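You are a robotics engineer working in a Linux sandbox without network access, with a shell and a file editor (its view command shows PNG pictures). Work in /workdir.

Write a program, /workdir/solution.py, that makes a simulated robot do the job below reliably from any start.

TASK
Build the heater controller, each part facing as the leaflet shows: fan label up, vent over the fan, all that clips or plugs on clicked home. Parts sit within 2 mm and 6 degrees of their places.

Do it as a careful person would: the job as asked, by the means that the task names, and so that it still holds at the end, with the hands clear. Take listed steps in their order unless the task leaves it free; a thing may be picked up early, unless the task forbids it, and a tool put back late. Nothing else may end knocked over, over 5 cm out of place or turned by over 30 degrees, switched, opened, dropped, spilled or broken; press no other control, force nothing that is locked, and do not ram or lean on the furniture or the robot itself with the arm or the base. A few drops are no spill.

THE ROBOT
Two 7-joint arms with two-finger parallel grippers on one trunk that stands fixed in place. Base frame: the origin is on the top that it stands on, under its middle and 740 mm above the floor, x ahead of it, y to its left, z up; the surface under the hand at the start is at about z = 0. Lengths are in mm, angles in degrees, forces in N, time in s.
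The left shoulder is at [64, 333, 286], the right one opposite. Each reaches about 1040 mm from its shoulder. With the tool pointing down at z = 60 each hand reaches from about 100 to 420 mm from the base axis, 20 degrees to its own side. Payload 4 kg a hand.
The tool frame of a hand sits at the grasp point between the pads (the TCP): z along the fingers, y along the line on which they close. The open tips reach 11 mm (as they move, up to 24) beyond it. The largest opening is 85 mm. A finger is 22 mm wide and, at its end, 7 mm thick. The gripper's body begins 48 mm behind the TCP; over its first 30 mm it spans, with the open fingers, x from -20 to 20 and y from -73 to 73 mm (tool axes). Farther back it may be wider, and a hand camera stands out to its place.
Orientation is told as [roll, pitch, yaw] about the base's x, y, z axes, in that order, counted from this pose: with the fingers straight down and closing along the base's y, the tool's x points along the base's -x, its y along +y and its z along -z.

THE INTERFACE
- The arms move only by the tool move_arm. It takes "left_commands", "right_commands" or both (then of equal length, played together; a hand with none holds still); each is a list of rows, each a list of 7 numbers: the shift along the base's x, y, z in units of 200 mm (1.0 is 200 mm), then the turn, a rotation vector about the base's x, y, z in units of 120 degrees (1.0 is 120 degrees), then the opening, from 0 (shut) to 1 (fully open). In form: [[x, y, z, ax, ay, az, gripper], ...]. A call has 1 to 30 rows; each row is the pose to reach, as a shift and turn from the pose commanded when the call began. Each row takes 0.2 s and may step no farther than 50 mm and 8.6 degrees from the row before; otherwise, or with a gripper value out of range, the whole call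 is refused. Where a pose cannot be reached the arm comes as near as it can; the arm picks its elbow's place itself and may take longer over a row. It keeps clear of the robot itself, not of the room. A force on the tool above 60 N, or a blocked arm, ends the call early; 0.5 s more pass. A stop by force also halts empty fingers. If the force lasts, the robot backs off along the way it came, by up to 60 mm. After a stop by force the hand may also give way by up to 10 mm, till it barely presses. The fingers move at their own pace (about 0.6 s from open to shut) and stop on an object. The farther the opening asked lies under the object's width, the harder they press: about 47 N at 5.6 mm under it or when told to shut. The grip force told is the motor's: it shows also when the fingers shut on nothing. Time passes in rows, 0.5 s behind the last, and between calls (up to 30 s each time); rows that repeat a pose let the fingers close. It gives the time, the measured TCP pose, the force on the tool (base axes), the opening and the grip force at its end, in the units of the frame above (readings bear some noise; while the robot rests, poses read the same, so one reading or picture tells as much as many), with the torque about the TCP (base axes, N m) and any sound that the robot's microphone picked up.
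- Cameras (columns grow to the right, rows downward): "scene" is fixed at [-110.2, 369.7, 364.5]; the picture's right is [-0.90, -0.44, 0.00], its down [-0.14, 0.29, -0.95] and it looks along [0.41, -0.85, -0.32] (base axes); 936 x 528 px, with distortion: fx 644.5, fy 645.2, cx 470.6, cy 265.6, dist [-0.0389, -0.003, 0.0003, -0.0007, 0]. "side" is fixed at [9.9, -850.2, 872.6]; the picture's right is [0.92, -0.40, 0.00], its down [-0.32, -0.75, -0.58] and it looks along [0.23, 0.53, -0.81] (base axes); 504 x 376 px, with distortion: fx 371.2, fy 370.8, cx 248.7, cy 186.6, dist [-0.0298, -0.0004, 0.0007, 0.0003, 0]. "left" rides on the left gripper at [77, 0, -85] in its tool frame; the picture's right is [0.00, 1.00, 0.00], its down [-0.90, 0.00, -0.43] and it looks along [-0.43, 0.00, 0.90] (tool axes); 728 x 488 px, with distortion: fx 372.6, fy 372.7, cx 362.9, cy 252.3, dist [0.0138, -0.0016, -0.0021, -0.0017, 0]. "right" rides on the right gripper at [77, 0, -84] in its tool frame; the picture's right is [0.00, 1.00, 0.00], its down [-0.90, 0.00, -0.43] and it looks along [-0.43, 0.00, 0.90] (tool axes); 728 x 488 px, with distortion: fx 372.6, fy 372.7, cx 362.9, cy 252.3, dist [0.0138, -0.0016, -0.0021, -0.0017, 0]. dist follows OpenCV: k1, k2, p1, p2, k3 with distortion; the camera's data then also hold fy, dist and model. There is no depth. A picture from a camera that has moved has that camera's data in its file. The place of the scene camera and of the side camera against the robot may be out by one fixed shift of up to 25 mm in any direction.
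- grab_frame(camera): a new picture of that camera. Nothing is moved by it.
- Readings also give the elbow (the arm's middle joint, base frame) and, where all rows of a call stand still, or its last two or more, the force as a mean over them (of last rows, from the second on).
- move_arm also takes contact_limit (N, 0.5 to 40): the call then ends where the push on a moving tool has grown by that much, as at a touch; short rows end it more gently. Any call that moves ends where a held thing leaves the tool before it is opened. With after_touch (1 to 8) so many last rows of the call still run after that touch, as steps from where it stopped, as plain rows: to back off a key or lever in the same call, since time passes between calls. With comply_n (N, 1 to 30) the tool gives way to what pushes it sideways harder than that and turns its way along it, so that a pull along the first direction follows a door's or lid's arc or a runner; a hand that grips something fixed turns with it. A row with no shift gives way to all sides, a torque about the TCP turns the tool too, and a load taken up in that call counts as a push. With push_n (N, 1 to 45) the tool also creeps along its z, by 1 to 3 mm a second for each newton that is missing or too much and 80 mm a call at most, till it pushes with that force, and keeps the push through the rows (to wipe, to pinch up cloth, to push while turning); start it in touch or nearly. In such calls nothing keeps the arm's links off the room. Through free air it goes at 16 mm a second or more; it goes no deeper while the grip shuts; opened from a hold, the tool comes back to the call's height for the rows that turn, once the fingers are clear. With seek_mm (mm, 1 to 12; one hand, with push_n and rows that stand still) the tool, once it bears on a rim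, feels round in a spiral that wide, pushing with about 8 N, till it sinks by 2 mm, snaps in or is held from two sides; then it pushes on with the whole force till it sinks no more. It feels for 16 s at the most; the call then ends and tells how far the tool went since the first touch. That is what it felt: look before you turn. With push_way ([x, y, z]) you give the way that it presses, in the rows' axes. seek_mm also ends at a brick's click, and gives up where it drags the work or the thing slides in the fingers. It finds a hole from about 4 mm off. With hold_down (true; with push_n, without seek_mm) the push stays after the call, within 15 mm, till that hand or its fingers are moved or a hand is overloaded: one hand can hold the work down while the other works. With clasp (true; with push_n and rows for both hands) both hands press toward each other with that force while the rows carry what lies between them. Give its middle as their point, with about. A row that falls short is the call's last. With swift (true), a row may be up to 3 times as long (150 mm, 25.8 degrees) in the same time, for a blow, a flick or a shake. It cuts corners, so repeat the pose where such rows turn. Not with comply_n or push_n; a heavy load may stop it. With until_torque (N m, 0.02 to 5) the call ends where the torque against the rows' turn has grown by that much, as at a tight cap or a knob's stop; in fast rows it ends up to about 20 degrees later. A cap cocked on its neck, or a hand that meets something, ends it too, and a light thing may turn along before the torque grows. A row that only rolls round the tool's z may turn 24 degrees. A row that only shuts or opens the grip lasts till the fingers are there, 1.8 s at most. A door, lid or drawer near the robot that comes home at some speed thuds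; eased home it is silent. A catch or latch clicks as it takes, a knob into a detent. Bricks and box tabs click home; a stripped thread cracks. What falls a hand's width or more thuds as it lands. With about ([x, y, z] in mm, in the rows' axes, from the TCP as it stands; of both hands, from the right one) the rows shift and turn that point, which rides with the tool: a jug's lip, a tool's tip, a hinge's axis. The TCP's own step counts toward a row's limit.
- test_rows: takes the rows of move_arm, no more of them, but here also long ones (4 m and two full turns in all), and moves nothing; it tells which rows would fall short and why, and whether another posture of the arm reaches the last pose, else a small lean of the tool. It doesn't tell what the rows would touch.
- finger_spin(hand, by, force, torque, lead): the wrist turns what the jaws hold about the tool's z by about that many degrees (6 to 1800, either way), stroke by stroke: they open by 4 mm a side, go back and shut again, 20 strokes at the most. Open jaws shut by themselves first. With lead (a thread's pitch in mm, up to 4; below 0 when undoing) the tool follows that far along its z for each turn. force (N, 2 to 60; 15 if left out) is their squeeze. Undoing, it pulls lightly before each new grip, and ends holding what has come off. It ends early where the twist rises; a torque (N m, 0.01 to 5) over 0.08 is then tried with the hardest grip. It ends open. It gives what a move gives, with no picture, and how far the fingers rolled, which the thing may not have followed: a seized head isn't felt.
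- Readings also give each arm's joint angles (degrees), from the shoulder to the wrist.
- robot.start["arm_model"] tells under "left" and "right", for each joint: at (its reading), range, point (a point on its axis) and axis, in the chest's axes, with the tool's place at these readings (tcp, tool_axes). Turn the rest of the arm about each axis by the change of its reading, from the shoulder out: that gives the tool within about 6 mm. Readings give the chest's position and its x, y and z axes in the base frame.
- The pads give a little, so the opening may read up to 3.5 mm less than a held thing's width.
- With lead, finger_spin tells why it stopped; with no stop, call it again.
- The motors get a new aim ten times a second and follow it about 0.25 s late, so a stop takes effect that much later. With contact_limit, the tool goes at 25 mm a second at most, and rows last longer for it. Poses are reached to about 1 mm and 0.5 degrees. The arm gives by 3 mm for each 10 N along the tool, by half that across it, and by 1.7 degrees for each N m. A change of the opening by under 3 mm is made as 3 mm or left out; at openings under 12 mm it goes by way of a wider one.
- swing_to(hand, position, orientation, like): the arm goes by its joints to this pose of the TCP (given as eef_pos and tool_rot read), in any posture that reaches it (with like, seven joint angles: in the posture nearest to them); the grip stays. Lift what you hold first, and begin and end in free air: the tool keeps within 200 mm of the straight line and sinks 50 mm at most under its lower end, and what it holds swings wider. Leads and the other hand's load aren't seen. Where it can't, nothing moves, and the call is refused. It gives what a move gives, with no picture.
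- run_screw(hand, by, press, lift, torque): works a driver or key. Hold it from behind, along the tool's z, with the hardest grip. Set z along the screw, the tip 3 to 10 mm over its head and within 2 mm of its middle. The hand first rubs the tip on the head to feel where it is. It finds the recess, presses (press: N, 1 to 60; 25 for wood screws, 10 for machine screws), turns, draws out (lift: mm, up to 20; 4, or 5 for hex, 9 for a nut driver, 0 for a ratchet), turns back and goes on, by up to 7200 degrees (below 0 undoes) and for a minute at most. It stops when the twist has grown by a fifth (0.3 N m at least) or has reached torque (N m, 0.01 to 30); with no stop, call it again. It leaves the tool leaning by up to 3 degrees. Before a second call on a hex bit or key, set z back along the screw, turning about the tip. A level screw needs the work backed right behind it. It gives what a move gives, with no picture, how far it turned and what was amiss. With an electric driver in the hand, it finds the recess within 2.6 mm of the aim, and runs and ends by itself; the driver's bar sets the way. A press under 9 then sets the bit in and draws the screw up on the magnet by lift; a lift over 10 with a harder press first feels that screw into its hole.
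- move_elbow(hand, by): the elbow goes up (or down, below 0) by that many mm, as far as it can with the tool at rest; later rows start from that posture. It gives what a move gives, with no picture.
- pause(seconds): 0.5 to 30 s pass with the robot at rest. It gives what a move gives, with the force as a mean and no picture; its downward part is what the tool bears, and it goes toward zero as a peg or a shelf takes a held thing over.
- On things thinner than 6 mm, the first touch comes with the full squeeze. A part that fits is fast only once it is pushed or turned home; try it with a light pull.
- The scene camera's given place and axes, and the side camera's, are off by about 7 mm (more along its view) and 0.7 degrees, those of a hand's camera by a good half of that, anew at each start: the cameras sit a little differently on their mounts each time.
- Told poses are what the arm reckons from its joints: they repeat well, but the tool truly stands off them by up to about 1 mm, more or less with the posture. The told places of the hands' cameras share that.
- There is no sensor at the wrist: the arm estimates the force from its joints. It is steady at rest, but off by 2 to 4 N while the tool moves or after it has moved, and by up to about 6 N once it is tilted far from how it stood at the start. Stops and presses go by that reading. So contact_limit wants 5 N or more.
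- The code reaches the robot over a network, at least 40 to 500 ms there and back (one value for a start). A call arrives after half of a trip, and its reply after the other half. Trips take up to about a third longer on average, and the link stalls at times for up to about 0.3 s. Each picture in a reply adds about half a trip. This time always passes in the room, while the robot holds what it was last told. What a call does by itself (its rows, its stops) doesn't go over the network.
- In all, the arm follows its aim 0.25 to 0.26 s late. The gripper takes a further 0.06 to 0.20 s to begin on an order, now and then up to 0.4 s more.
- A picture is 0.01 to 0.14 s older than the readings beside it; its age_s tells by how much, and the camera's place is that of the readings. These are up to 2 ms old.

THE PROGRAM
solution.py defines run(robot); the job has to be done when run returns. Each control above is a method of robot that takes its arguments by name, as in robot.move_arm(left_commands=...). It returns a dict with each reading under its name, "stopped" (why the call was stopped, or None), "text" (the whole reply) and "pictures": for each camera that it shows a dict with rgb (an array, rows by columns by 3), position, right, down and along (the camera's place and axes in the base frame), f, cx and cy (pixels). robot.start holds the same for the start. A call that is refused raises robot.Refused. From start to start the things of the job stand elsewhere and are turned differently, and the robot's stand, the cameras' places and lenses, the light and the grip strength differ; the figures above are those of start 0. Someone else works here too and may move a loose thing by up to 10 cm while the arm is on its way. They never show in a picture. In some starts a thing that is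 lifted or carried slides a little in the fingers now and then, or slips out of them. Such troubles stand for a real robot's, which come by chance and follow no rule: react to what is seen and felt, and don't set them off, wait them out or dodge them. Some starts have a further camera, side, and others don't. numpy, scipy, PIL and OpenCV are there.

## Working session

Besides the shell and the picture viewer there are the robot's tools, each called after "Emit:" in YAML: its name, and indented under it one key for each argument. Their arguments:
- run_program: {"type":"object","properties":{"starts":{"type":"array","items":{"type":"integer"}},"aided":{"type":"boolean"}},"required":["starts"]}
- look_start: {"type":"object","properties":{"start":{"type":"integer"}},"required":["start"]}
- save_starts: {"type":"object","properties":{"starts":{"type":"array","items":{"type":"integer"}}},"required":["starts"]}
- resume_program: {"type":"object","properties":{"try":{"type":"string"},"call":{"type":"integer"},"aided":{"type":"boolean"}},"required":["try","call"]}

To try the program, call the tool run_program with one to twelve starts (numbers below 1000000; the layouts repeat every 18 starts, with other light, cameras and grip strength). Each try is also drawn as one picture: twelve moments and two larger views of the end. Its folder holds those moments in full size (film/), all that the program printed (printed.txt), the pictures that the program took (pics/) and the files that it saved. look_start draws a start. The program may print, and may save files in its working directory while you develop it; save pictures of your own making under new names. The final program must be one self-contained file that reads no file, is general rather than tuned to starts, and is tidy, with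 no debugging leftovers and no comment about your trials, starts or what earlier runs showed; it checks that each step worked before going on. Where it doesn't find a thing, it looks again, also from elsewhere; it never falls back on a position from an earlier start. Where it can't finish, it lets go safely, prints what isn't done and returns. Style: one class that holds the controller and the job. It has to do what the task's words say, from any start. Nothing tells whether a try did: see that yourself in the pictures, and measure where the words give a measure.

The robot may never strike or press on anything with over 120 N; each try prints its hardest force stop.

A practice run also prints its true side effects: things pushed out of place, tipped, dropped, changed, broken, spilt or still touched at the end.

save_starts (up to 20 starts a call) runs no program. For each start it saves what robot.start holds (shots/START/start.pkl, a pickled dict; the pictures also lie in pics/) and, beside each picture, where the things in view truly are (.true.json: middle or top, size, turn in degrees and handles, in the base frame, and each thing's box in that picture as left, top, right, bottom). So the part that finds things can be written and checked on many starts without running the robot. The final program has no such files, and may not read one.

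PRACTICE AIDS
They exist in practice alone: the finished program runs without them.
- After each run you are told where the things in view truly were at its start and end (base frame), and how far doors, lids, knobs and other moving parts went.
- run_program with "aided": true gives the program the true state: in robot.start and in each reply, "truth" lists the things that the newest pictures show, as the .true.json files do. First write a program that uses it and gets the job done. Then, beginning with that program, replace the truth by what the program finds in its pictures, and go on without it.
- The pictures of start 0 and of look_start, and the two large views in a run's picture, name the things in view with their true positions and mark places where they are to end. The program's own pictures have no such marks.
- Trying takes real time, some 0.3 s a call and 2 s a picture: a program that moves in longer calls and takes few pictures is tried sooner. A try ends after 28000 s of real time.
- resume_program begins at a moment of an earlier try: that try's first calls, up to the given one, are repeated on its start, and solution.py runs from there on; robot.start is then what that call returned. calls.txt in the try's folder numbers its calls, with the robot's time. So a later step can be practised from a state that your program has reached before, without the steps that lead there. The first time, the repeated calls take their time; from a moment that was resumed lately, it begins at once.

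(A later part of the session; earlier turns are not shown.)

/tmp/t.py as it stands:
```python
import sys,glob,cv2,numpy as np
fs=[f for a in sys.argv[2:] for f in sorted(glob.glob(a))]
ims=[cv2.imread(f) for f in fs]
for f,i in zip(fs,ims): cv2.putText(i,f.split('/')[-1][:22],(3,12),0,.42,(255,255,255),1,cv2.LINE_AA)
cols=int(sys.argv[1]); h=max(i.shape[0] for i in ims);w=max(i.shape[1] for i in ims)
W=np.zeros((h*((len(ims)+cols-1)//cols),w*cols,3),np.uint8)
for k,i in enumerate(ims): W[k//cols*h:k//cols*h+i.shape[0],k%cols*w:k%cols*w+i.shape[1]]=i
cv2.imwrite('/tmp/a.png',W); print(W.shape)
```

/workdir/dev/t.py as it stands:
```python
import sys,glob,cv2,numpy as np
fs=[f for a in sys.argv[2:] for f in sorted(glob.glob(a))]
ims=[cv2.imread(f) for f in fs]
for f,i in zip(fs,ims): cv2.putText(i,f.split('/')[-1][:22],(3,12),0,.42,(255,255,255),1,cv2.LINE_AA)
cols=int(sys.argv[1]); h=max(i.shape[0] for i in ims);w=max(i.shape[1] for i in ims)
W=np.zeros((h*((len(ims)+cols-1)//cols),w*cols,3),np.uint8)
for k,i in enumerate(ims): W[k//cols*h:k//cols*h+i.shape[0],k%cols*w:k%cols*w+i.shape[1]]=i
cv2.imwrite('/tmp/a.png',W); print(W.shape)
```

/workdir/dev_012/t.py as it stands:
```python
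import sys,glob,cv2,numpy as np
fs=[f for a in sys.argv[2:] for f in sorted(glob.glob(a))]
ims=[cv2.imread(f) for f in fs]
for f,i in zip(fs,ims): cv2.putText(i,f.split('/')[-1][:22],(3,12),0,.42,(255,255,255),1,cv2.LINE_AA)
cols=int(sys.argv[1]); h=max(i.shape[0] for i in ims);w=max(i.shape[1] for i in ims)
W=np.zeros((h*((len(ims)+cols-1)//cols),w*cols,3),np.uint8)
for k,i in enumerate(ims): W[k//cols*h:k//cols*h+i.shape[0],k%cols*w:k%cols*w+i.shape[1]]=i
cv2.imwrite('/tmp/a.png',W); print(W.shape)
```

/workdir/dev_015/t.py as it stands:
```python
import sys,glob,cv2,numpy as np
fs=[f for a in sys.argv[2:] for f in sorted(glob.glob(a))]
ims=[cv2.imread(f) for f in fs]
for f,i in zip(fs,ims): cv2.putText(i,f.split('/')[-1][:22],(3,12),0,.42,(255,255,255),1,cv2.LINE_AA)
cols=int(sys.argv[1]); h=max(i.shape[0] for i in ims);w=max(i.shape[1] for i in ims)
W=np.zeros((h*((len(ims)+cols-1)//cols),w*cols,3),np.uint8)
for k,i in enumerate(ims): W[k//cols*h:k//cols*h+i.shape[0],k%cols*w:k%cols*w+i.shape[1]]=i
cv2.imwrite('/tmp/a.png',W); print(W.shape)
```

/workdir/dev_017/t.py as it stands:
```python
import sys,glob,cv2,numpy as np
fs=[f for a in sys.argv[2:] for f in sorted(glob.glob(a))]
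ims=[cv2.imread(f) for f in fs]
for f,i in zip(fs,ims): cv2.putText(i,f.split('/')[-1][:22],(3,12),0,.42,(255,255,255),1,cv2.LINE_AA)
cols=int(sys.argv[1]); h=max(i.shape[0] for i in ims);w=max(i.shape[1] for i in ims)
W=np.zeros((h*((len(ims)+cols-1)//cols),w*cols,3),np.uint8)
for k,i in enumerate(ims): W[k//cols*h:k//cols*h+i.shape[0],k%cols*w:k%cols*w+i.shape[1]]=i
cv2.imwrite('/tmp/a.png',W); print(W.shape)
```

Emit:
run_program:
  starts: [38,41,45,34,18,19,21,22]

```text
start 38: the program ran to its end; ended at 2883 s after 2891 calls; force stops 0; side effects: none; picture: runs/017_start38/film.png
truly, at the start (base frame, mm): controller base middle [207.0, 114.0, 13.0], turned -139.0 degrees; controller board middle [400.0, 256.0, 17.0], turned -145.0 degrees; cooling fan middle [152.0, 352.0, 10.0], turned -52.0 degrees; power module middle [-8.0, -88.0, 11.0], turned 170.0 degrees; humidity sensor middle [33.0, 109.0, 12.0], turned 141.0 degrees; board spacer middle [235.0, 329.0, 5.0], turned -17.0 degrees; board spacer middle [99.0, 273.0, 5.0], turned 47.0 degrees; board spacer middle [610.0, 258.0, 5.0], turned -169.0 degrees; board spacer middle [540.0, 165.0, 5.0], turned 115.0 degrees; board clip middle [351.0, 321.0, 6.0], turned -56.0 degrees; board clip middle [95.0, 47.0, 6.0], turned 17.0 degrees; board clip middle [461.0, 215.0, 6.0], turned 69.0 degrees; board clip middle [255.0, 248.0, 6.0], turned -138.0 degrees; relay middle [456.0, 447.0, 8.0], turned 141.0 degrees; relay middle [296.0, 416.0, 8.0], turned 70.0 degrees; radio module middle [619.0, 130.0, 9.0], turned 64.0 degrees
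truly, at the end (base frame, mm): controller base middle [210.0, 117.0, 13.0], turned -138.0 degrees; controller board middle [231.0, 136.0, 19.0], turned -138.0 degrees; cooling fan middle [184.0, 58.0, 15.0], turned -48.0 degrees; power module middle [156.0, 108.0, 16.0], turned -138.0 degrees; humidity sensor middle [134.0, 90.0, 17.0], turned -138.0 degrees; board spacer middle [251.0, 182.0, 10.0], turned -24.0 degrees; board spacer middle [183.0, 121.0, 10.0], turned 34.0 degrees; board spacer middle [212.0, 90.0, 10.0], turned 144.0 degrees; board spacer middle [279.0, 150.0, 10.0], turned 127.0 degrees; board clip middle [211.0, 90.0, 23.0], turned -120.0 degrees; board clip middle [183.0, 122.0, 23.0], turned 15.0 degrees; board clip middle [279.0, 150.0, 23.0], turned 80.0 degrees; board clip middle [251.0, 182.0, 23.0], turned -144.0 degrees; relay middle [238.0, 142.0, 28.0], turned 42.0 degrees; relay middle [253.0, 156.0, 28.0], turned 41.0 degrees; radio module middle [222.0, 128.0, 25.0], turned -138.0 degrees

start 41: the program ran to its end; ended at 1120 s after 945 calls; force stops 0; side effects: none; picture: runs/017_start41/film.png
truly, at the start (base frame, mm): controller base middle [353.0, -478.0, 13.0], turned -85.0 degrees; controller board middle [280.0, -267.0, 17.0], turned -92.0 degrees; cooling fan middle [137.0, -440.0, 10.0], turned 76.0 degrees; power module middle [204.0, -483.0, 11.0], turned 112.0 degrees; humidity sensor middle [120.0, -712.0, 12.0], turned 67.0 degrees; board spacer middle [341.0, -76.0, 5.0], turned 69.0 degrees; board spacer middle [336.0, -158.0, 5.0], turned -44.0 degrees; board spacer middle [448.0, -227.0, 5.0], turned 107.0 degrees; board spacer middle [484.0, -482.0, 5.0], turned 92.0 degrees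; board clip middle [228.0, -536.0, 6.0], turned 13.0 degrees; board clip middle [170.0, -186.0, 6.0], turned -86.0 degrees; board clip middle [378.0, -275.0, 6.0], turned -74.0 degrees; board clip middle [171.0, -294.0, 6.0], turned 174.0 degrees; relay middle [189.0, -544.0, 8.0], turned 25.0 degrees; relay middle [409.0, -606.0, 8.0], turned -159.0 degrees; radio module middle [386.0, -329.0, 9.0], turned 176.0 degrees
truly, at the end (base frame, mm): controller base middle [353.0, -479.0, 13.0], turned -85.0 degrees; controller board middle [350.0, -452.0, 19.0], turned -85.0 degrees; cooling fan middle [384.0, -535.0, 15.0], turned 95.0 degrees; power module middle [328.0, -529.0, 16.0], turned 95.0 degrees; humidity sensor middle [330.0, -557.0, 17.0], turned 95.0 degrees; board spacer middle [325.0, -409.0, 10.0], turned -106.0 degrees; board spacer middle [367.0, -405.0, 10.0], turned 75.0 degrees; board clip middle [325.0, -409.0, 23.0], turned -12.0 degrees; board clip middle [367.0, -405.0, 23.0], turned -100.0 degrees; relay middle [347.0, -423.0, 28.0], turned -84.0 degrees; relay middle [349.0, -443.0, 28.0], turned -85.0 degrees; radio module middle [351.0, -464.0, 25.0], turned -85.0 degrees; terminal plug middle [353.0, -482.0, 27.0], turned -84.0 degrees; controller hood middle [353.0, -479.0, 32.0], turned -85.0 degrees; display module middle [353.0, -479.0, 57.0], turned -84.0 degrees; red control knob middle [317.0, -420.0, 56.0], turned 84.0 degrees

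start 45: the program ran to its end; ended at 1314 s after 878 calls; force stops 0; side effects: none; picture: runs/017_start45/film.png
truly, at the start (base frame, mm): controller base middle [285.0, -441.0, 13.0], turned -84.0 degrees; controller board middle [373.0, -189.0, 17.0], turned -98.0 degrees; cooling fan middle [94.0, -495.0, 10.0], turned 57.0 degrees; power module middle [126.0, -619.0, 11.0], turned -73.0 degrees; humidity sensor middle [422.0, -615.0, 12.0], turned -96.0 degrees; board spacer middle [447.0, -211.0, 5.0], turned 140.0 degrees; board spacer middle [172.0, -220.0, 5.0], turned -162.0 degrees; board spacer middle [167.0, -441.0, 5.0], turned -95.0 degrees; board spacer middle [282.0, -251.0, 5.0], turned -77.0 degrees; board clip middle [174.0, -514.0, 6.0], turned 130.0 degrees; board clip middle [253.0, 8.0, 6.0], turned -128.0 degrees; board clip middle [185.0, -402.0, 6.0], turned 145.0 degrees; board clip middle [448.0, -141.0, 6.0], turned 125.0 degrees; relay middle [399.0, -326.0, 8.0], turned 4.0 degrees; relay middle [106.0, -141.0, 8.0], turned 67.0 degrees; radio module middle [182.0, -176.0, 9.0], turned 74.0 degrees
truly, at the end (base frame, mm): controller base middle [286.0, -439.0, 13.0], turned -84.0 degrees; controller board middle [284.0, -412.0, 19.0], turned -84.0 degrees; cooling fan middle [318.0, -496.0, 15.0], turned 95.0 degrees; power module middle [261.0, -489.0, 16.0], turned -85.0 degrees; humidity sensor middle [263.0, -517.0, 17.0], turned -84.0 degrees; board spacer middle [309.0, -454.0, 10.0], turned 69.0 degrees; board spacer middle [300.0, -365.0, 10.0], turned -157.0 degrees; board spacer middle [258.0, -369.0, 10.0], turned -93.0 degrees; board clip middle [300.0, -365.0, 23.0], turned 164.0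 degrees; board clip middle [309.0, -454.0, 23.0], turned 85.0 degrees; relay middle [281.0, -383.0, 28.0], turned -84.0 degrees; relay middle [284.0, -403.0, 28.0], turned -85.0 degrees; radio module middle [285.0, -424.0, 25.0], turned -84.0 degrees; terminal plug middle [287.0, -442.0, 27.0], turned -86.0 degrees; controller hood middle [286.0, -439.0, 32.0], turned -84.0 degrees; display module middle [286.0, -439.0, 57.0], turned -84.0 degrees

start 34: the program ran to its end; ended at 1201 s after 994 calls; force stops 0; side effects: none; picture: runs/017_start34/film.png
truly, at the start (base frame, mm): controller base middle [330.0, 38.0, 13.0], turned -90.0 degrees; controller board middle [375.0, 200.0, 17.0], turned -90.0 degrees; cooling fan middle [262.0, -133.0, 10.0], turned -157.0 degrees; power module middle [83.0, 78.0, 11.0], turned 78.0 degrees; humidity sensor middle [268.0, -276.0, 12.0], turned -119.0 degrees; board spacer middle [207.0, -19.0, 5.0], turned 43.0 degrees; board spacer middle [515.0, 375.0, 5.0], turned -142.0 degrees; board spacer middle [219.0, 127.0, 5.0], turned 57.0 degrees; board spacer middle [344.0, 386.0, 5.0], turned 35.0 degrees; board clip middle [322.0, 217.0, 6.0], turned -142.0 degrees; board clip middle [435.0, -8.0, 6.0], turned 172.0 degrees; board clip middle [154.0, 69.0, 6.0], turned 11.0 degrees; board clip middle [236.0, 204.0, 6.0], turned 20.0 degrees; relay middle [436.0, 108.0, 8.0], turned -150.0 degrees; relay middle [271.0, 329.0, 8.0], turned 168.0 degrees; radio module middle [269.0, 267.0, 9.0], turned -57.0 degrees
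truly, at the end (base frame, mm): controller base middle [332.0, 38.0, 13.0], turned -91.0 degrees; controller board middle [333.0, 65.0, 19.0], turned -91.0 degrees; cooling fan middle [357.0, -22.0, 15.0], turned 179.0 degrees; power module middle [301.0, -9.0, 16.0], turned 89.0 degrees; humidity sensor middle [301.0, -37.0, 17.0], turned -91.0 degrees; board spacer middle [311.0, 21.0, 10.0], turned 157.0 degrees; board spacer middle [353.0, 20.0, 10.0], turned -22.0 degrees; board clip middle [354.0, 110.0, 23.0], turned -158.0 degrees; board clip middle [352.0, 20.0, 23.0], turned -174.0 degrees; board clip middle [312.0, 111.0, 23.0], turned 40.0 degrees; board clip middle [310.0, 21.0, 23.0], turned 5.0 degrees; relay middle [333.0, 74.0, 28.0], turned -91.0 degrees; relay middle [333.0, 94.0, 28.0], turned 89.0 degrees; radio module middle [333.0, 53.0, 25.0], turned -91.0 degrees; terminal plug middle [332.0, 35.0, 27.0], turned -91.0 degrees; controller hood middle [332.0, 38.0, 32.0], turned -91.0 degrees

start 18: the program ran to its end; ended at 1978 s after 1265 calls; force stops 0; side effects: none; picture: runs/017_start18/film.png
truly, at the start (base frame, mm): controller base middle [325.0, -390.0, 13.0], turned -90.0 degrees; controller board middle [357.0, -176.0, 17.0], turned -94.0 degrees; cooling fan middle [287.0, -604.0, 10.0], turned 165.0 degrees; power module middle [398.0, -586.0, 11.0], turned 98.0 degrees; humidity sensor middle [200.0, -419.0, 12.0], turned 145.0 degrees; board spacer middle [180.0, -357.0, 5.0], turned -125.0 degrees; board spacer middle [241.0, -295.0, 5.0], turned 35.0 degrees; board spacer middle [442.0, -153.0, 5.0], turned 76.0 degrees; board spacer middle [237.0, -369.0, 5.0], turned -38.0 degrees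; board clip middle [105.0, -433.0, 6.0], turned 68.0 degrees; board clip middle [174.0, -30.0, 6.0], turned 100.0 degrees; board clip middle [231.0, -215.0, 6.0], turned -161.0 degrees; board clip middle [448.0, -340.0, 6.0], turned -82.0 degrees; relay middle [190.0, -316.0, 8.0], turned 31.0 degrees; relay middle [410.0, -396.0, 8.0], turned -135.0 degrees; radio module middle [425.0, -93.0, 9.0], turned 17.0 degrees
truly, at the end (base frame, mm): controller base middle [327.0, -391.0, 13.0], turned -91.0 degrees; controller board middle [328.0, -363.0, 19.0], turned -90.0 degrees; cooling fan middle [353.0, -451.0, 15.0], turned 179.0 degrees; power module middle [297.0, -438.0, 16.0], turned 90.0 degrees; humidity sensor middle [296.0, -466.0, 17.0], turned 89.0 degrees; board spacer middle [306.0, -408.0, 10.0], turned -121.0 degrees; board spacer middle [308.0, -318.0, 10.0], turned -40.0 degrees; board spacer middle [350.0, -318.0, 10.0], turned 63.0 degrees; board spacer middle [348.0, -409.0, 10.0], turned -40.0 degrees; board clip middle [306.0, -408.0, 23.0], turned 127.0 degrees; board clip middle [307.0, -318.0, 23.0], turned -162.0 degrees; board clip middle [349.0, -318.0, 23.0], turned -82.0 degrees; relay middle [328.0, -335.0, 28.0], turned -89.0 degrees; relay middle [328.0, -354.0, 28.0], turned 90.0 degrees; radio module middle [328.0, -375.0, 25.0], turned -91.0 degrees; terminal plug middle [328.0, -394.0, 27.0], turned -91.0 degrees

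start 19: the program ran to its end; ended at 1032 s after 839 calls; force stops 0; side effects: none; picture: runs/017_start19/film.png
truly, at the start (base frame, mm): controller base middle [268.0, -426.0, 13.0], turned -148.0 degrees; controller board middle [353.0, -237.0, 17.0], turned -88.0 degrees; cooling fan middle [132.0, -600.0, 10.0], turned 119.0 degrees; power module middle [119.0, -703.0, 11.0], turned 101.0 degrees; humidity sensor middle [149.0, -789.0, 12.0], turned -120.0 degrees; board spacer middle [377.0, -116.0, 5.0], turned 52.0 degrees; board spacer middle [167.0, -96.0, 5.0], turned -11.0 degrees; board spacer middle [409.0, -72.0, 5.0], turned 123.0 degrees; board spacer middle [259.0, -170.0, 5.0], turned 91.0 degrees; board clip middle [242.0, -220.0, 6.0], turned -142.0 degrees; board clip middle [422.0, -145.0, 6.0], turned -74.0 degrees; board clip middle [347.0, -68.0, 6.0], turned -115.0 degrees; board clip middle [479.0, -124.0, 6.0], turned -149.0 degrees; relay middle [192.0, -244.0, 8.0], turned 119.0 degrees; relay middle [617.0, -140.0, 8.0], turned 83.0 degrees; radio module middle [246.0, -262.0, 9.0], turned -99.0 degrees
truly, at the end (base frame, mm): controller base middle [274.0, -426.0, 13.0], turned -148.0 degrees; controller board middle [298.0, -411.0, 19.0], turned -148.0 degrees; cooling fan middle [237.0, -479.0, 15.0], turned 122.0 degrees; power module middle [218.0, -425.0, 16.0], turned -148.0 degrees; humidity sensor middle [194.0, -439.0, 17.0], turned -149.0 degrees; board spacer middle [325.0, -369.0, 10.0], turned 34.0 degrees; board spacer middle [271.0, -452.0, 10.0], turned -99.0 degrees; board spacer middle [347.0, -405.0, 10.0], turned 79.0 degrees; board spacer middle [248.0, -417.0, 10.0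], turned 34.0 degrees; board clip middle [249.0, -417.0, 23.0], turned 160.0 degrees; board clip middle [347.0, -405.0, 23.0], turned -117.0 degrees; board clip middle [325.0, -369.0, 23.0], turned -173.0 degrees; board clip middle [271.0, -452.0, 23.0], turned 153.0 degrees; relay middle [322.0, -396.0, 28.0], turned -148.0 degrees; relay middle [305.0, -406.0, 29.0], turned -148.0 degrees; radio module middle [288.0, -417.0, 25.0], turned -148.0 degrees

start 21: the program ran to its end; ended at 1617 s after 1312 calls; force stops 1, the hardest at 60 N; side effects: none; picture: runs/017_start21/film.png
truly, at the start (base frame, mm): controller base middle [179.0, 121.0, 13.0], turned 61.0 degrees; controller board middle [433.0, 204.0, 17.0], turned -94.0 degrees; cooling fan middle [357.0, 65.0, 10.0], turned -6.0 degrees; power module middle [116.0, -32.0, 11.0], turned 95.0 degrees; humidity sensor middle [175.0, -85.0, 12.0], turned 167.0 degrees; board spacer middle [248.0, 258.0, 5.0], turned 135.0 degrees; board spacer middle [213.0, 482.0, 5.0], turned 81.0 degrees; board spacer middle [469.0, 344.0, 5.0], turned -28.0 degrees; board spacer middle [313.0, 200.0, 5.0], turned -43.0 degrees; board clip middle [461.0, 400.0, 6.0], turned -39.0 degrees; board clip middle [218.0, -22.0, 6.0], turned -73.0 degrees; board clip middle [493.0, 89.0, 6.0], turned 113.0 degrees; board clip middle [404.0, 372.0, 6.0], turned -87.0 degrees; relay middle [218.0, 360.0, 8.0], turned -115.0 degrees; relay middle [440.0, -42.0, 8.0], turned 70.0 degrees; radio module middle [280.0, 305.0, 9.0], turned -164.0 degrees
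truly, at the end (base frame, mm): controller base middle [179.0, 121.0, 13.0], turned 61.0 degrees; controller board middle [165.0, 97.0, 19.0], turned 61.0 degrees; cooling fan middle [357.0, 65.0, 10.0], turned -6.0 degrees; power module middle [116.0, -32.0, 11.0], turned 95.0 degrees; humidity sensor middle [175.0, -85.0, 12.0], turned 167.0 degrees; board spacer middle [162.0, 47.0, 10.0], turned 138.0 degrees; board spacer middle [206.0, 126.0, 10.0], turned -79.0 degrees; board spacer middle [126.0, 68.0, 10.0], turned -21.0 degrees; board clip middle [125.0, 67.0, 23.0], turned -127.0 degrees; board clip middle [169.0, 146.0, 23.0], turned -56.0 degrees; board clip middle [206.0, 126.0, 23.0], turned 129.0 degrees; board clip middle [162.0, 47.0, 23.0], turned -161.0 degrees; relay middle [151.0, 71.0, 28.0], turned 61.0 degrees; relay middle [161.0, 89.0, 28.0], turned 62.0 degrees; radio module middle [171.0, 107.0, 25.0], turned 61.0 degrees; terminal plug middle [180.0, 123.0, 26.0], turned 62.0 degrees

start 22: the program ran to its end; ended at 1141 s after 980 calls; force stops 0; side effects: none; picture: runs/017_start22/film.png
truly, at the start (base frame, mm): controller base middle [325.0, -290.0, 13.0], turned -90.0 degrees; controller board middle [409.0, -103.0, 17.0], turned -96.0 degrees; cooling fan middle [102.0, -437.0, 10.0], turned -139.0 degrees; power module middle [205.0, -382.0, 11.0], turned -151.0 degrees; humidity sensor middle [158.0, -604.0, 12.0], turned 48.0 degrees; board spacer middle [272.0, -148.0, 5.0], turned -145.0 degrees; board spacer middle [392.0, -10.0, 5.0], turned 122.0 degrees; board spacer middle [429.0, -19.0, 5.0], turned 151.0 degrees; board clip middle [353.0, 13.0, 6.0], turned -111.0 degrees; board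 clip middle [126.0, -218.0, 6.0], turned 142.0 degrees; board clip middle [514.0, -4.0, 6.0], turned -70.0 degrees; board clip middle [550.0, 20.0, 6.0], turned -87.0 degrees; relay middle [216.0, -93.0, 8.0], turned -134.0 degrees; relay middle [180.0, -297.0, 8.0], turned 100.0 degrees; radio module middle [473.0, -107.0, 9.0], turned 8.0 degrees; terminal plug middle [124.0, -44.0, 6.0], turned 77.0 degrees
truly, at the end (base frame, mm): controller base middle [325.0, -289.0, 13.0], turned -90.0 degrees; controller board middle [325.0, -261.0, 19.0], turned -90.0 degrees; cooling fan middle [351.0, -347.0, 15.0], turned -90.0 degrees; power module middle [294.0, -336.0, 16.0], turned -90.0 degrees; humidity sensor middle [294.0, -364.0, 17.0], turned 90.0 degrees; board spacer middle [346.0, -306.0, 10.0], turned 92.0 degrees; board spacer middle [304.0, -305.0, 10.0], turned -160.0 degrees; board clip middle [346.0, -216.0, 23.0], turned -126.0 degrees; board clip middle [304.0, -306.0, 23.0], turned 156.0 degrees; board clip middle [304.0, -216.0, 23.0], turned -101.0 degrees; board clip middle [346.0, -306.0, 23.0], turned -117.0 degrees; relay middle [325.0, -232.0, 28.0], turned -90.0 degrees; relay middle [325.0, -252.0, 28.0], turned -90.0 degrees; radio module middle [325.0, -273.0, 25.0], turned -91.0 degrees; terminal plug middle [325.0, -291.0, 26.0], turned 89.0 degrees; controller hood middle [325.0, -289.0, 32.0], turned -90.0 degrees
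```

```bash
cd /workdir && python3 dev/sum.py 017 1100; cat dev/sum.py
```

```text
start18  spa. spa. spa. spa. boa. cli[DROP][N:clip 0.81][I:clip 0.74]! cli.! cli! cli! rel>.>.! rel>.>[DROP][N:relay 0.65][I:relay 0.57][T:right arm was stopped: stopped in row 1 (right].[I:relay 0.56][T:right arm was stopped: stopped in row 1 (right].[I:relay 0.57][DROP][N:relay 0.56][I:relay 0.58][T:fingers did not close on it][N:relay 0.54][I:relay 0.55].......[T:does not go in].[I:relay 0.56][T:fingers did not close on it][N:relay 0.73][I:relay 0.70]>.! rad! plu>.! fan. sen. pow. hoo[DROP][N:hood 0.80][I:hood 0.78]! dis! kno! kno! END t 1977.7 real 2162 calls 1265
start19  spa[N:spacer 0.69][I:spacer 0.73]. spa. spa. spa. boa. cli! cli! cli! cli! rel>.! rel>.>.! rad.! plu>.! fan. sen. pow. hoo! dis! kno! kno! END t 1031.8 real 1309 calls 839
start21  spa. spa. spa. spa. boa. cli! cli! cli! cli! rel>.! rel>.>.! rad! plu>.! fan[N:fan 0.75][I:fan 0.60][N:fan 0.76][I:fan 0.59][N:fan 0.75][I:fan 0.58][N:fan 0.75][I:fan 0.59][N:fan 0.76][I:fan 0.59][N:fan 0.74][I:fan 0.59][N:fan 0.75][I:fan 0.60][N:fan 0.76][I:fan 0.60][N:fan 0.74][I:fan 0.60][N:fan 0.75][I:fan 0.60][N:fan 0.75][I:fan 0.59][N:fan 0.75][I:fan 0.59][N:fan 0.74][I:fan 0.59][N:fan 0.76][I:fan 0.59][N:fan 0.74][I:fan 0.59][N:fan 0.75][I:fan 0.60][N:fan 0.76][I:fan 0.59][N:fan 0.74][I:fan 0.59][N:fan 0.74][I:fan 0.60][N:fan 0.76][I:fan 0.59][N:fan 0.75][I:fan 0.59][N:fan 0.75][I:fan 0.59][N:fan 0.76][I:fan 0.59][N:fan 0.74][I:fan 0.59][N:fan 0.75][I:fan 0.59][N:fan 0.76][I:fan 0.59][N:fan 0.75][I:fan 0.59][N:fan 0.74][I:fan 0.60][N:fan 0.76][I:fan 0.60] RuntimeError: the fan: it keeps getting away END t 1617.1 real 1706 calls 1312
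start22  spa. spa. spa. spa. boa. cli.! cli! cli! cli..! rel>..! rel>..! rad! plu>.>.! fan[T:base was not where had been].[I:fan 0.64]. sen.. pow. hoo.! dis! kno! kno! END t 1140.7 real 1574 calls 980
start34  spa. spa. spa. spa. boa. cli! cli! cli! cli! rel>.[DROP]U[N:relay 0.62][I:relay 0.61]! rel>.>.! radU! plu>.! fanU. sen. pow. hoo[T:has slid in fingers].[I:hood 0.73][DROP][N:hood 0.73][I:hood 0.74][DROP][N:hood 0.70][I:hood 0.71].! dis! kno! kno! END t 1200.5 real 1505 calls 994
start38  spa[I:spacer 0.50]. spa. spa. spa[T:there is no free way for right hand][short].[short][T:right arm fell short][I:spacer 0.51][short][T:there is no free way for right hand][short][short][T:right arm fell short].[I:spacer 0.65]. boa. cli.! cli! cli! cli! rel>..! rel>.! rad[DROP][N:radio 0.66][I:radio 0.60]>.! plu[short]U>.>.! fan. sen[DROP][N:sensor 0.65][I:sensor 0.62]>.>.[I:sensor 0.62]. pow>.>.. hoo>[T:right arm was stopped: stopped in row 5 (right][N:hood 0.52][T:right arm was stopped: stopped in row 19 (righ][I:hood 0.00][N:hood 0.54][T:right arm was stopped: stopped in row 19 (righ][I:hood 0.00][T:no hood is to be seen][N:hood 0.36][I:hood 0.00][T:no hood is to be seen][N:hood 0.35][I:hood 0.00][T:no hood is to be seen][N:hood 0.31][I:hood 0.00][T:no hood is to be seen][T:no hood is to be seen] RuntimeError: the hood: no hood is to be seen END t 2883.1 real 3563 calls 2891
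start41  spa. spa. spa[DROP][N:spacer 0.68][I:spacer 0.65]. spa. boa. cli! cli! cli! cli! rel>..! rel>.>.! radU! plu>.! fan. sen[DROP][N:sensor 0.72][I:sensor 0.66]. pow. hoo.! dis.! kno.! kno! END t 1119.8 real 1574 calls 945
start45  spa. spa. spa. spa. boa. cli! cli! cli! cli! rel>.>.! relU>.>..! rad.! plu>.! fanU. sen. pow. hoo boa hoo! dis.! kno! kno! END t 1313.8 real 1772 calls 878
import sys,glob,re
for d in sorted(glob.glob(f'/workdir/runs/{sys.argv[1]}_*'),key=lambda d:int(re.findall(r'\d+',d)[-1])):
    out=[]; 
    for l in open(d+'/log.txt'):
        if l.startswith('=='): out.append(' '+l[3:6])
        elif 'PLAN' in l and 'stage' in l: out.append('>')
        elif l.startswith('  push'): out.append('!' if 'snap' in l or 'click' in l else '.')
        elif 'TROUBLE' in l and ('injected' in l or 'left the tool' in l): pass
        elif 'TROUBLE' in l: out.append('[T:'+l.strip()[8:].replace('the ','').replace('it ','')[:46]+']')
        elif 'left the tool' in l: out.append('[DROP]')
        elif 'NOTICED' in l: out.append('[N:'+' '.join(l.split()[0:1]+l.split()[2:4])+']')
        elif 'INSPECT' in l: out.append('[I:'+' '.join(l.split()[0:1]+l.split()[2:4])+']')
        elif 'UNTWIST' in l: out.append('U')
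        elif 'SHORT' in l: out.append('[short]')
        elif l.startswith('   elbow'): pass
        elif l.startswith('END') or 'Error' in l and not l.startswith(' '): out.append(' '+l.strip()[:90])
    s=''.join(out); s=re.sub(r'v\d+ ','',s); out=[re.sub(r'(.{12,}?)\1{2,}',lambda m:m.group(1)+'{x%d}'%(len(m.group(0))//len(m.group(1))),s[:6000])]
    print(d.split('_')[-1],''.join(out)[:int(sys.argv[2]) if len(sys.argv)>2 else 900])
```

```bash
cd /workdir && grep -n -A22 '== fan' runs/017_start21/log.txt | cut -c1-260; grep -n 'STOP: [^N]' runs/017_start21/log.txt | cut -c1-300; head -5 runs/017_start21/log.txt | cut -c1-400
```

```text
407:== fan #570 t=738.7 real=952
408- PLAN #571 fan right dir=180 tilt=0 cost=0.2 direct spin 90 [358.  65.  32.] -> [185. 186.  36.]
409-   #573 t=742.5 {} [358.2, 64.9, 77.3] F [0.6, -0.1, 0.5] gap 47.7 STOP: None  
410-  v56 refit fan s=0.38 d [-0.26 -0.61  0.  ] 0.03 z 0.0
411-   #577 t=747.2 {} [387.8, 65.2, 170.5] F [0.9, -0.8, 0.9] gap 85.1 STOP: None  
412-   #581 t=753.9 {} [362.5, 94.6, 170.1] F [1.0, 0.1, -0.8] gap 85.1 STOP: None  
413-  v58 NOTICED fan 0.75 [358.  65.   0.] up [0. 0. 1.]
414-   #585 t=758.1 {} [362.5, 94.6, 105.2] F [1.5, -1.8, 1.1] gap 85.1 STOP: None  
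415-   #589 t=762.6 {} [386.9, 65.6, 104.7] F [0.8, -0.5, 0.7] gap 85.1 STOP: None  
416-   #593 t=767.2 {} [362.8, 35.7, 105.4] F [1.9, -1.0, 0.8] gap 85.1 STOP: None  
417-  v61 INSPECT fan 0.60 views 3 [357.  65.   0.] up [0. 0. 1.] was [0. 0. 1.]
418- PLAN #596 fan right dir=90 tilt=0 cost=0.2 direct spin 180 [357.  65.  32.] -> [185. 186.  36.]
419-   #598 t=772.1 {} [357.8, 64.9, 76.9] F [1.9, -1.1, 1.0] gap 48.3 STOP: None  
420-  v62 refit fan s=0.38 d [-0.05 -0.89  0.  ] -0.06 z 0.0
421-   #602 t=777.0 {} [387.2, 65.2, 170.4] F [1.1, 0.3, 0.9] gap 85.1 STOP: None  
422-   #606 t=783.5 {} [362.7, 95.2, 169.9] F [1.6, -0.6, -0.3] gap 85.1 STOP: None  
423-  v64 NOTICED fan 0.76 [357.  65.   0.] up [0. 0. 1.]
424-   #610 t=787.7 {} [362.5, 94.9, 104.9] F [0.8, -0.2, 0.4] gap 85.1 STOP: None  
425-   #614 t=792.2 {} [387.0, 64.6, 105.2] F [1.0, -0.1, 0.7] gap 85.1 STOP: None  
426-   #618 t=796.8 {} [362.3, 35.5, 104.9] F [2.7, -0.2, 2.0] gap 85.1 STOP: None  
427-  v67 INSPECT fan 0.59 views 3 [357.  65.   0.] up [0. 0. 1.] was [0. 0. 1.]
428- PLAN #621 fan right dir=90 tilt=0 cost=0.2 direct spin 180 [357.  65.  32.] -> [185. 186.  36.]
429-   #623 t=801.8 {} [358.0, 65.0, 76.7] F [1.5, -1.1, 1.2] gap 48.3 STOP: None  
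42:   #188 t=263.0 {} [170.1, 104.5, 44.0] F [-0.4, 1.0, 0.3] gap 33.3 STOP: stopped in row 1 (left hand): the force on the tool passed its limit at 60 N (the readings are from after the   
  runners-up 
survey bas0.84 spa0.69 spa0.66 spa0.64 spa0.62 boa0.60 cli0.87 cli0.86 cli0.81 cli0.79 rel0.79 rel0.77 rad0.67 plu0.75 fan0.72 sen0.67 pow0.75 hoo0.74 dis0.71 kno0.84 kno0.78
{'left': array([ 0.24,  3.4 , -5.32, -0.18, -0.03, -0.18]), 'right': array([-0.62,  2.2 ,  0.17, -0.43, -0.06, -0.  ])}
== spacer #26 t=33.4 real=137
 PLAN #29 spacer right dir=315 tilt=0 cost=0.5 direct spin -45 [313. 200.  28.] -> [126.  68.  33.]
```

```bash
cd /workdir && grep -n -A60 '== hood' runs/017_start38/log.txt | cut -c1-260 | head -90
```

```text
250:== hood #1174 t=1349.4 real=1589
251- PLAN #1196 hood right dir=180 tilt=-32 cost=6.8 stage roll 0 [-325.  -29.   66.] -> [-295.   43.   66.]
252-   elbow right t=1378.4 [98.0, 63.7, -60.1, 78.3, 21.8, 71.3, -80.9]
253-  v100 refit hood s=0.36 d [-0.77 -0.46  0.  ] -0.06 z 0.0
254-   #1349 t=1404.7 {} [328.1, 48.9, 240.4] F [-1.4, -0.6, -0.1] gap 64.9 STOP: stopped in row 5 (right hand): the arm was blocked (upper arm on something outside); the commanded pose is now  
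255-  TROUBLE the right arm was stopped: stopped in row 5 (right hand): the arm was blocked (upper arm on something outside); the commanded pose is now the measured one
256-   elbow right t=1407.1 [39.2, 27.7, -20.0, 84.8, 5.5, 71.3, -62.5]
257-   #1496 t=1435.0 {} [413.2, -35.4, 230.8] F [-1.6, 0.3, 1.0] gap 64.9 STOP: None  
258-   #1498 t=1461.7 {} [-187.3, 172.8, 249.7] F [0.3, -0.4, 0.4] gap 85.3 STOP: None  
259-   #1499 t=1462.6 {} [-186.0, 171.8, 244.0] F [-1.6, -0.6, 0.0] gap 85.3 STOP: None  
260-   elbow right t=1463.5 [96.5, 43.0, -42.1, 64.7, 27.6, 81.7, -74.5]
261-  v101 NOTICED hood 0.52 [-327.  -35.    0.] up [0. 0. 1.]
262-   #1528 t=1471.9 {} [-311.7, 53.3, 194.1] F [1.0, 0.0, -0.5] gap 85.3 STOP: None  
263-   elbow right t=1472.8 [101.6, 71.8, -100.1, 75.9, 74.1, 103.7, -101.0]
264-   #1545 t=1480.7 {} [263.6, 49.1, 310.6] F [-0.2, -0.7, -1.6] gap 85.3 STOP: stopped in row 19 (right hand): the arm was blocked (upper arm on something outside); the commanded pose is no  
265-  TROUBLE the right arm was stopped: stopped in row 19 (right hand): the arm was blocked (upper arm on something outside); the commanded pose is now the measured one
266-   elbow right t=1483.9 [42.4, 19.1, -26.8, 84.9, 8.6, 77.8, -62.2]
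267-  v102 INSPECT hood 0.00 views 0
268-   #1920 t=1545.3 {} [412.6, -34.0, 229.6] F [0.1, -0.6, -0.1] gap 85.3 STOP: None  
269-   #1922 t=1572.0 {} [-187.5, 171.7, 244.0] F [1.4, -0.4, -0.2] gap 85.3 STOP: None  
270-   elbow right t=1572.9 [96.0, 43.0, -43.0, 65.1, 28.1, 81.3, -74.8]
271-  v103 NOTICED hood 0.54 [-327.  -36.    0.] up [0. 0. 1.]
272-   #1951 t=1581.1 {} [-312.0, 53.3, 194.4] F [0.4, -0.8, 0.6] gap 85.3 STOP: None  
273-   elbow right t=1582.0 [101.9, 72.2, -100.6, 75.7, 74.6, 104.4, -101.1]
274-   #1968 t=1589.7 {} [265.1, 48.9, 311.4] F [0.8, -0.4, 0.5] gap 85.3 STOP: stopped in row 19 (right hand): the arm was blocked (upper arm on something outside); the commanded pose is no  
275-  TROUBLE the right arm was stopped: stopped in row 19 (right hand): the arm was blocked (upper arm on something outside); the commanded pose is now the measured one
276-   elbow right t=1592.8 [39.8, 19.8, -30.6, 84.5, 10.1, 78.4, -63.7]
277-  v104 INSPECT hood 0.00 views 0
278-   #2343 t=1654.7 {} [413.1, -35.1, 229.1] F [-0.9, 0.5, -0.9] gap 85.3 STOP: None  
279-   #2345 t=1681.6 {} [-187.6, 172.2, 249.2] F [-1.1, -0.5, 1.1] gap 85.3 STOP: None  
280-   #2346 t=1682.6 {} [-186.2, 172.9, 243.9] F [-1.2, 0.1, 1.2] gap 85.3 STOP: None  
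281-   elbow right t=1683.5 [96.4, 43.0, -42.3, 64.8, 27.9, 81.5, -74.4]
282-   #2351 t=1688.4 {} [-224.4, 165.8, 243.2] F [0.2, -0.9, 0.0] gap 85.3 STOP: None  
283-   elbow right t=1689.3 [96.4, 49.5, -57.6, 61.2, 40.1, 87.5, -4.2]
284-   #2356 t=1697.3 {} [350.4, -84.6, 275.2] F [-0.7, -0.4, -0.3] gap 85.3 STOP: None  
285-   #2357 t=1699.2 {} [351.8, -87.0, 229.8] F [-0.5, 0.7, -0.5] gap 85.3 STOP: None  
286-   elbow right t=1700.8 [10.5, 18.7, -38.1, 103.6, 13.0, 62.2, 6.9]
287-   #2360 t=1733.7 {} [-4.7, 67.0, 243.5] F [-0.1, -1.0, -0.9] gap 85.3 STOP: None  
288-   elbow right t=1734.9 [71.5, 20.2, -36.7, 98.6, 12.8, 65.2, -32.1]
289-   #2365 t=1740.9 {} [20.7, 39.2, 243.5] F [-2.0, 1.3, -1.3] gap 85.3 STOP: None  
290-   #2369 t=1746.9 {} [412.8, -34.1, 229.4] F [-0.5, -1.7, -0.5] gap 85.3 STOP: None  
291-   #2371 t=1781.6 {} [161.8, -47.5, 250.0] F [-0.3, -0.5, 0.2] gap 85.3 STOP: None  
292-   #2372 t=1786.2 {} [-44.7, 252.5, 243.3] F [-0.5, -1.5, 2.0] gap 85.3 STOP: None  
293-   elbow right t=1787.9 [90.6, 43.8, -22.1, 56.0, 15.2, 82.7, 110.6]
294-   #2378 t=1794.5 {} [60.3, 108.6, 243.3] F [-0.3, -1.8, -0.5] gap 85.3 STOP: None  
295-   #2379 t=1797.7 {} [118.9, 220.9, 244.3] F [-1.0, -1.4, -0.2] gap 85.3 STOP: None  
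296-   #2383 t=1801.6 {} [199.3, 154.0, 243.8] F [-0.4, 0.1, 0.5] gap 85.3 STOP: None  
297-   #2387 t=1806.2 {} [185.1, 190.3, 242.9] F [-1.5, -2.1, 0.8] gap 85.3 STOP: None  
298-   #2391 t=1811.8 {} [351.0, -86.4, 230.0] F [-0.1, -0.4, 1.3] gap 85.3 STOP: None  
299-   #2393 t=1822.8 {} [288.4, -13.9, 244.2] F [0.4, -1.7, -0.4] gap 85.3 STOP: None  
300-   #2397 t=1828.2 {} [252.0, -7.7, 242.7] F [-0.5, -0.7, 0.0] gap 85.3 STOP: None  
301-   #2401 t=1832.7 {} [412.4, -34.3, 230.1] F [-1.1, -1.0, 2.0] gap 85.3 STOP: None  
302-   #2403 t=1834.7 {} [0.4, 635.6, 243.0] F [2.6, 0.6, -0.6] gap 84.8 STOP: None  
303-   #2407 t=1840.0 {} [358.6, 431.8, 244.4] F [1.8, 2.3, 0.5] gap 84.8 STOP: None  
304-   #2411 t=1846.1 {} [60.6, 789.9, 229.5] F [5.0, 1.4, 0.1] gap 84.8 STOP: None  
305-   #2413 t=1850.8 {} [329.8, 200.9, 250.4] F [0.6, -2.0, 0.4] gap 85.3 STOP: None  
306-   #2414 t=1852.6 {} [293.0, 250.5, 243.6] F [-0.6, -0.1, 0.8] gap 85.3 STOP: None  
307-   elbow right t=1854.1 [77.7, 48.7, 27.6, 46.0, -20.3, 88.8, -118.2]
308-   #2419 t=1857.5 {} [397.3, 117.1, 243.4] F [-1.5, -0.2, -0.5] gap 85.3 STOP: None  
309-   #2423 t=1862.2 {} [422.4, 146.2, 243.8] F [-1.7, -1.8, 1.4] gap 85.3 STOP: None  
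310-   #2427 t=1866.8 {} [412.2, -34.4, 229.8] F [-1.1, -1.7, -0.2] gap 85.3 STOP: None  
```

```bash
cd /workdir && python3 dev/t.py 3 runs/017_start21/o056_fan.png runs/017_start21/o058_noticed.png runs/017_start21/o061_insp.png runs/017_start38/o100_hood.png runs/017_start38/o101_noticed.png && cp /tmp/a.png /tmp/b.png; sed -n 34,50p runs/017_start21/log.txt | cut -c1-400; ls runs/017_start38/film | head -20
```

```text
(840, 1260, 3)
  push [0.46 0.54] 18.5:0 16.4:0 14.6:0 6.3:-1 -0.3:2 -0.3:10 | left [ 0.16  0.24 -0.3 ] [0. 0. 1.]
  v20 refit assembly s=0.79 d [0.33 0.15 0.32] -0.04 z 0.38
  v20 seated spacer q=0.84 a=0.87 [0.13 0.08 0.  ] 0.0
== board #159 t=223.3 real=291
 PLAN #160 board left dir=90 tilt=-6 cost=1.6 direct spin 0 [432. 196.  41.] -> [170. 104.  43.]
  v21 refit board s=0.64 d [-0.2   0.61  0.  ] -0.4 z 13.05
  v22 held board slide=-0.3 q=0.49 gap 33.3
  v22 refit assembly s=0.69 d [-0.05  0.15 -0.22] 0.11 z 0.16
   #188 t=263.0 {} [170.1, 104.5, 44.0] F [-0.4, 1.0, 0.3] gap 33.3 STOP: stopped in row 1 (left hand): the force on the tool passed its limit at 60 N (the readings are from after the   
  push [-0.05  0.19] 8.7:1 6.4:-0 4.4:-0 -0.0:2 -0.1:10 | left [ 0.15 -0.31  0.29] [-1.  1. -1.]
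   #189 t=264.4 {} [170.0, 104.6, 43.9] F [-0.4, 1.0, 0.7] gap 38.7 STOP: None  
   #190 t=265.4 {} [170.0, 104.3, 89.5] F [-0.4, 1.3, 0.1] gap 38.7 STOP: None  
  v23 refit assembly s=0.69 d [ 0.06 -0.31 -0.33] 0.14 z -0.17
  v23 seated board q=0.67 a=0.87 [0.1 0.2 0. ] -0.0
== clip #192 t=266.5 real=337
 PLAN #193 clip left dir=0 tilt=0 cost=0.6 direct spin 210 [461. 400.  29.] -> [126.  68.  45.]
   #195 t=273.3 {} [415.4, 259.5, 82.7] F [0.0, 0.6, 1.1] gap 20.8 STOP: None  
00_0s.png
01_76s.png
02_160s.png
03_248s.png
04_472s.png
05_716s.png
06_999s.png
07_1228s.png
08_1677s.png
09_2076s.png
10_2696s.png
11_2883s.png
```

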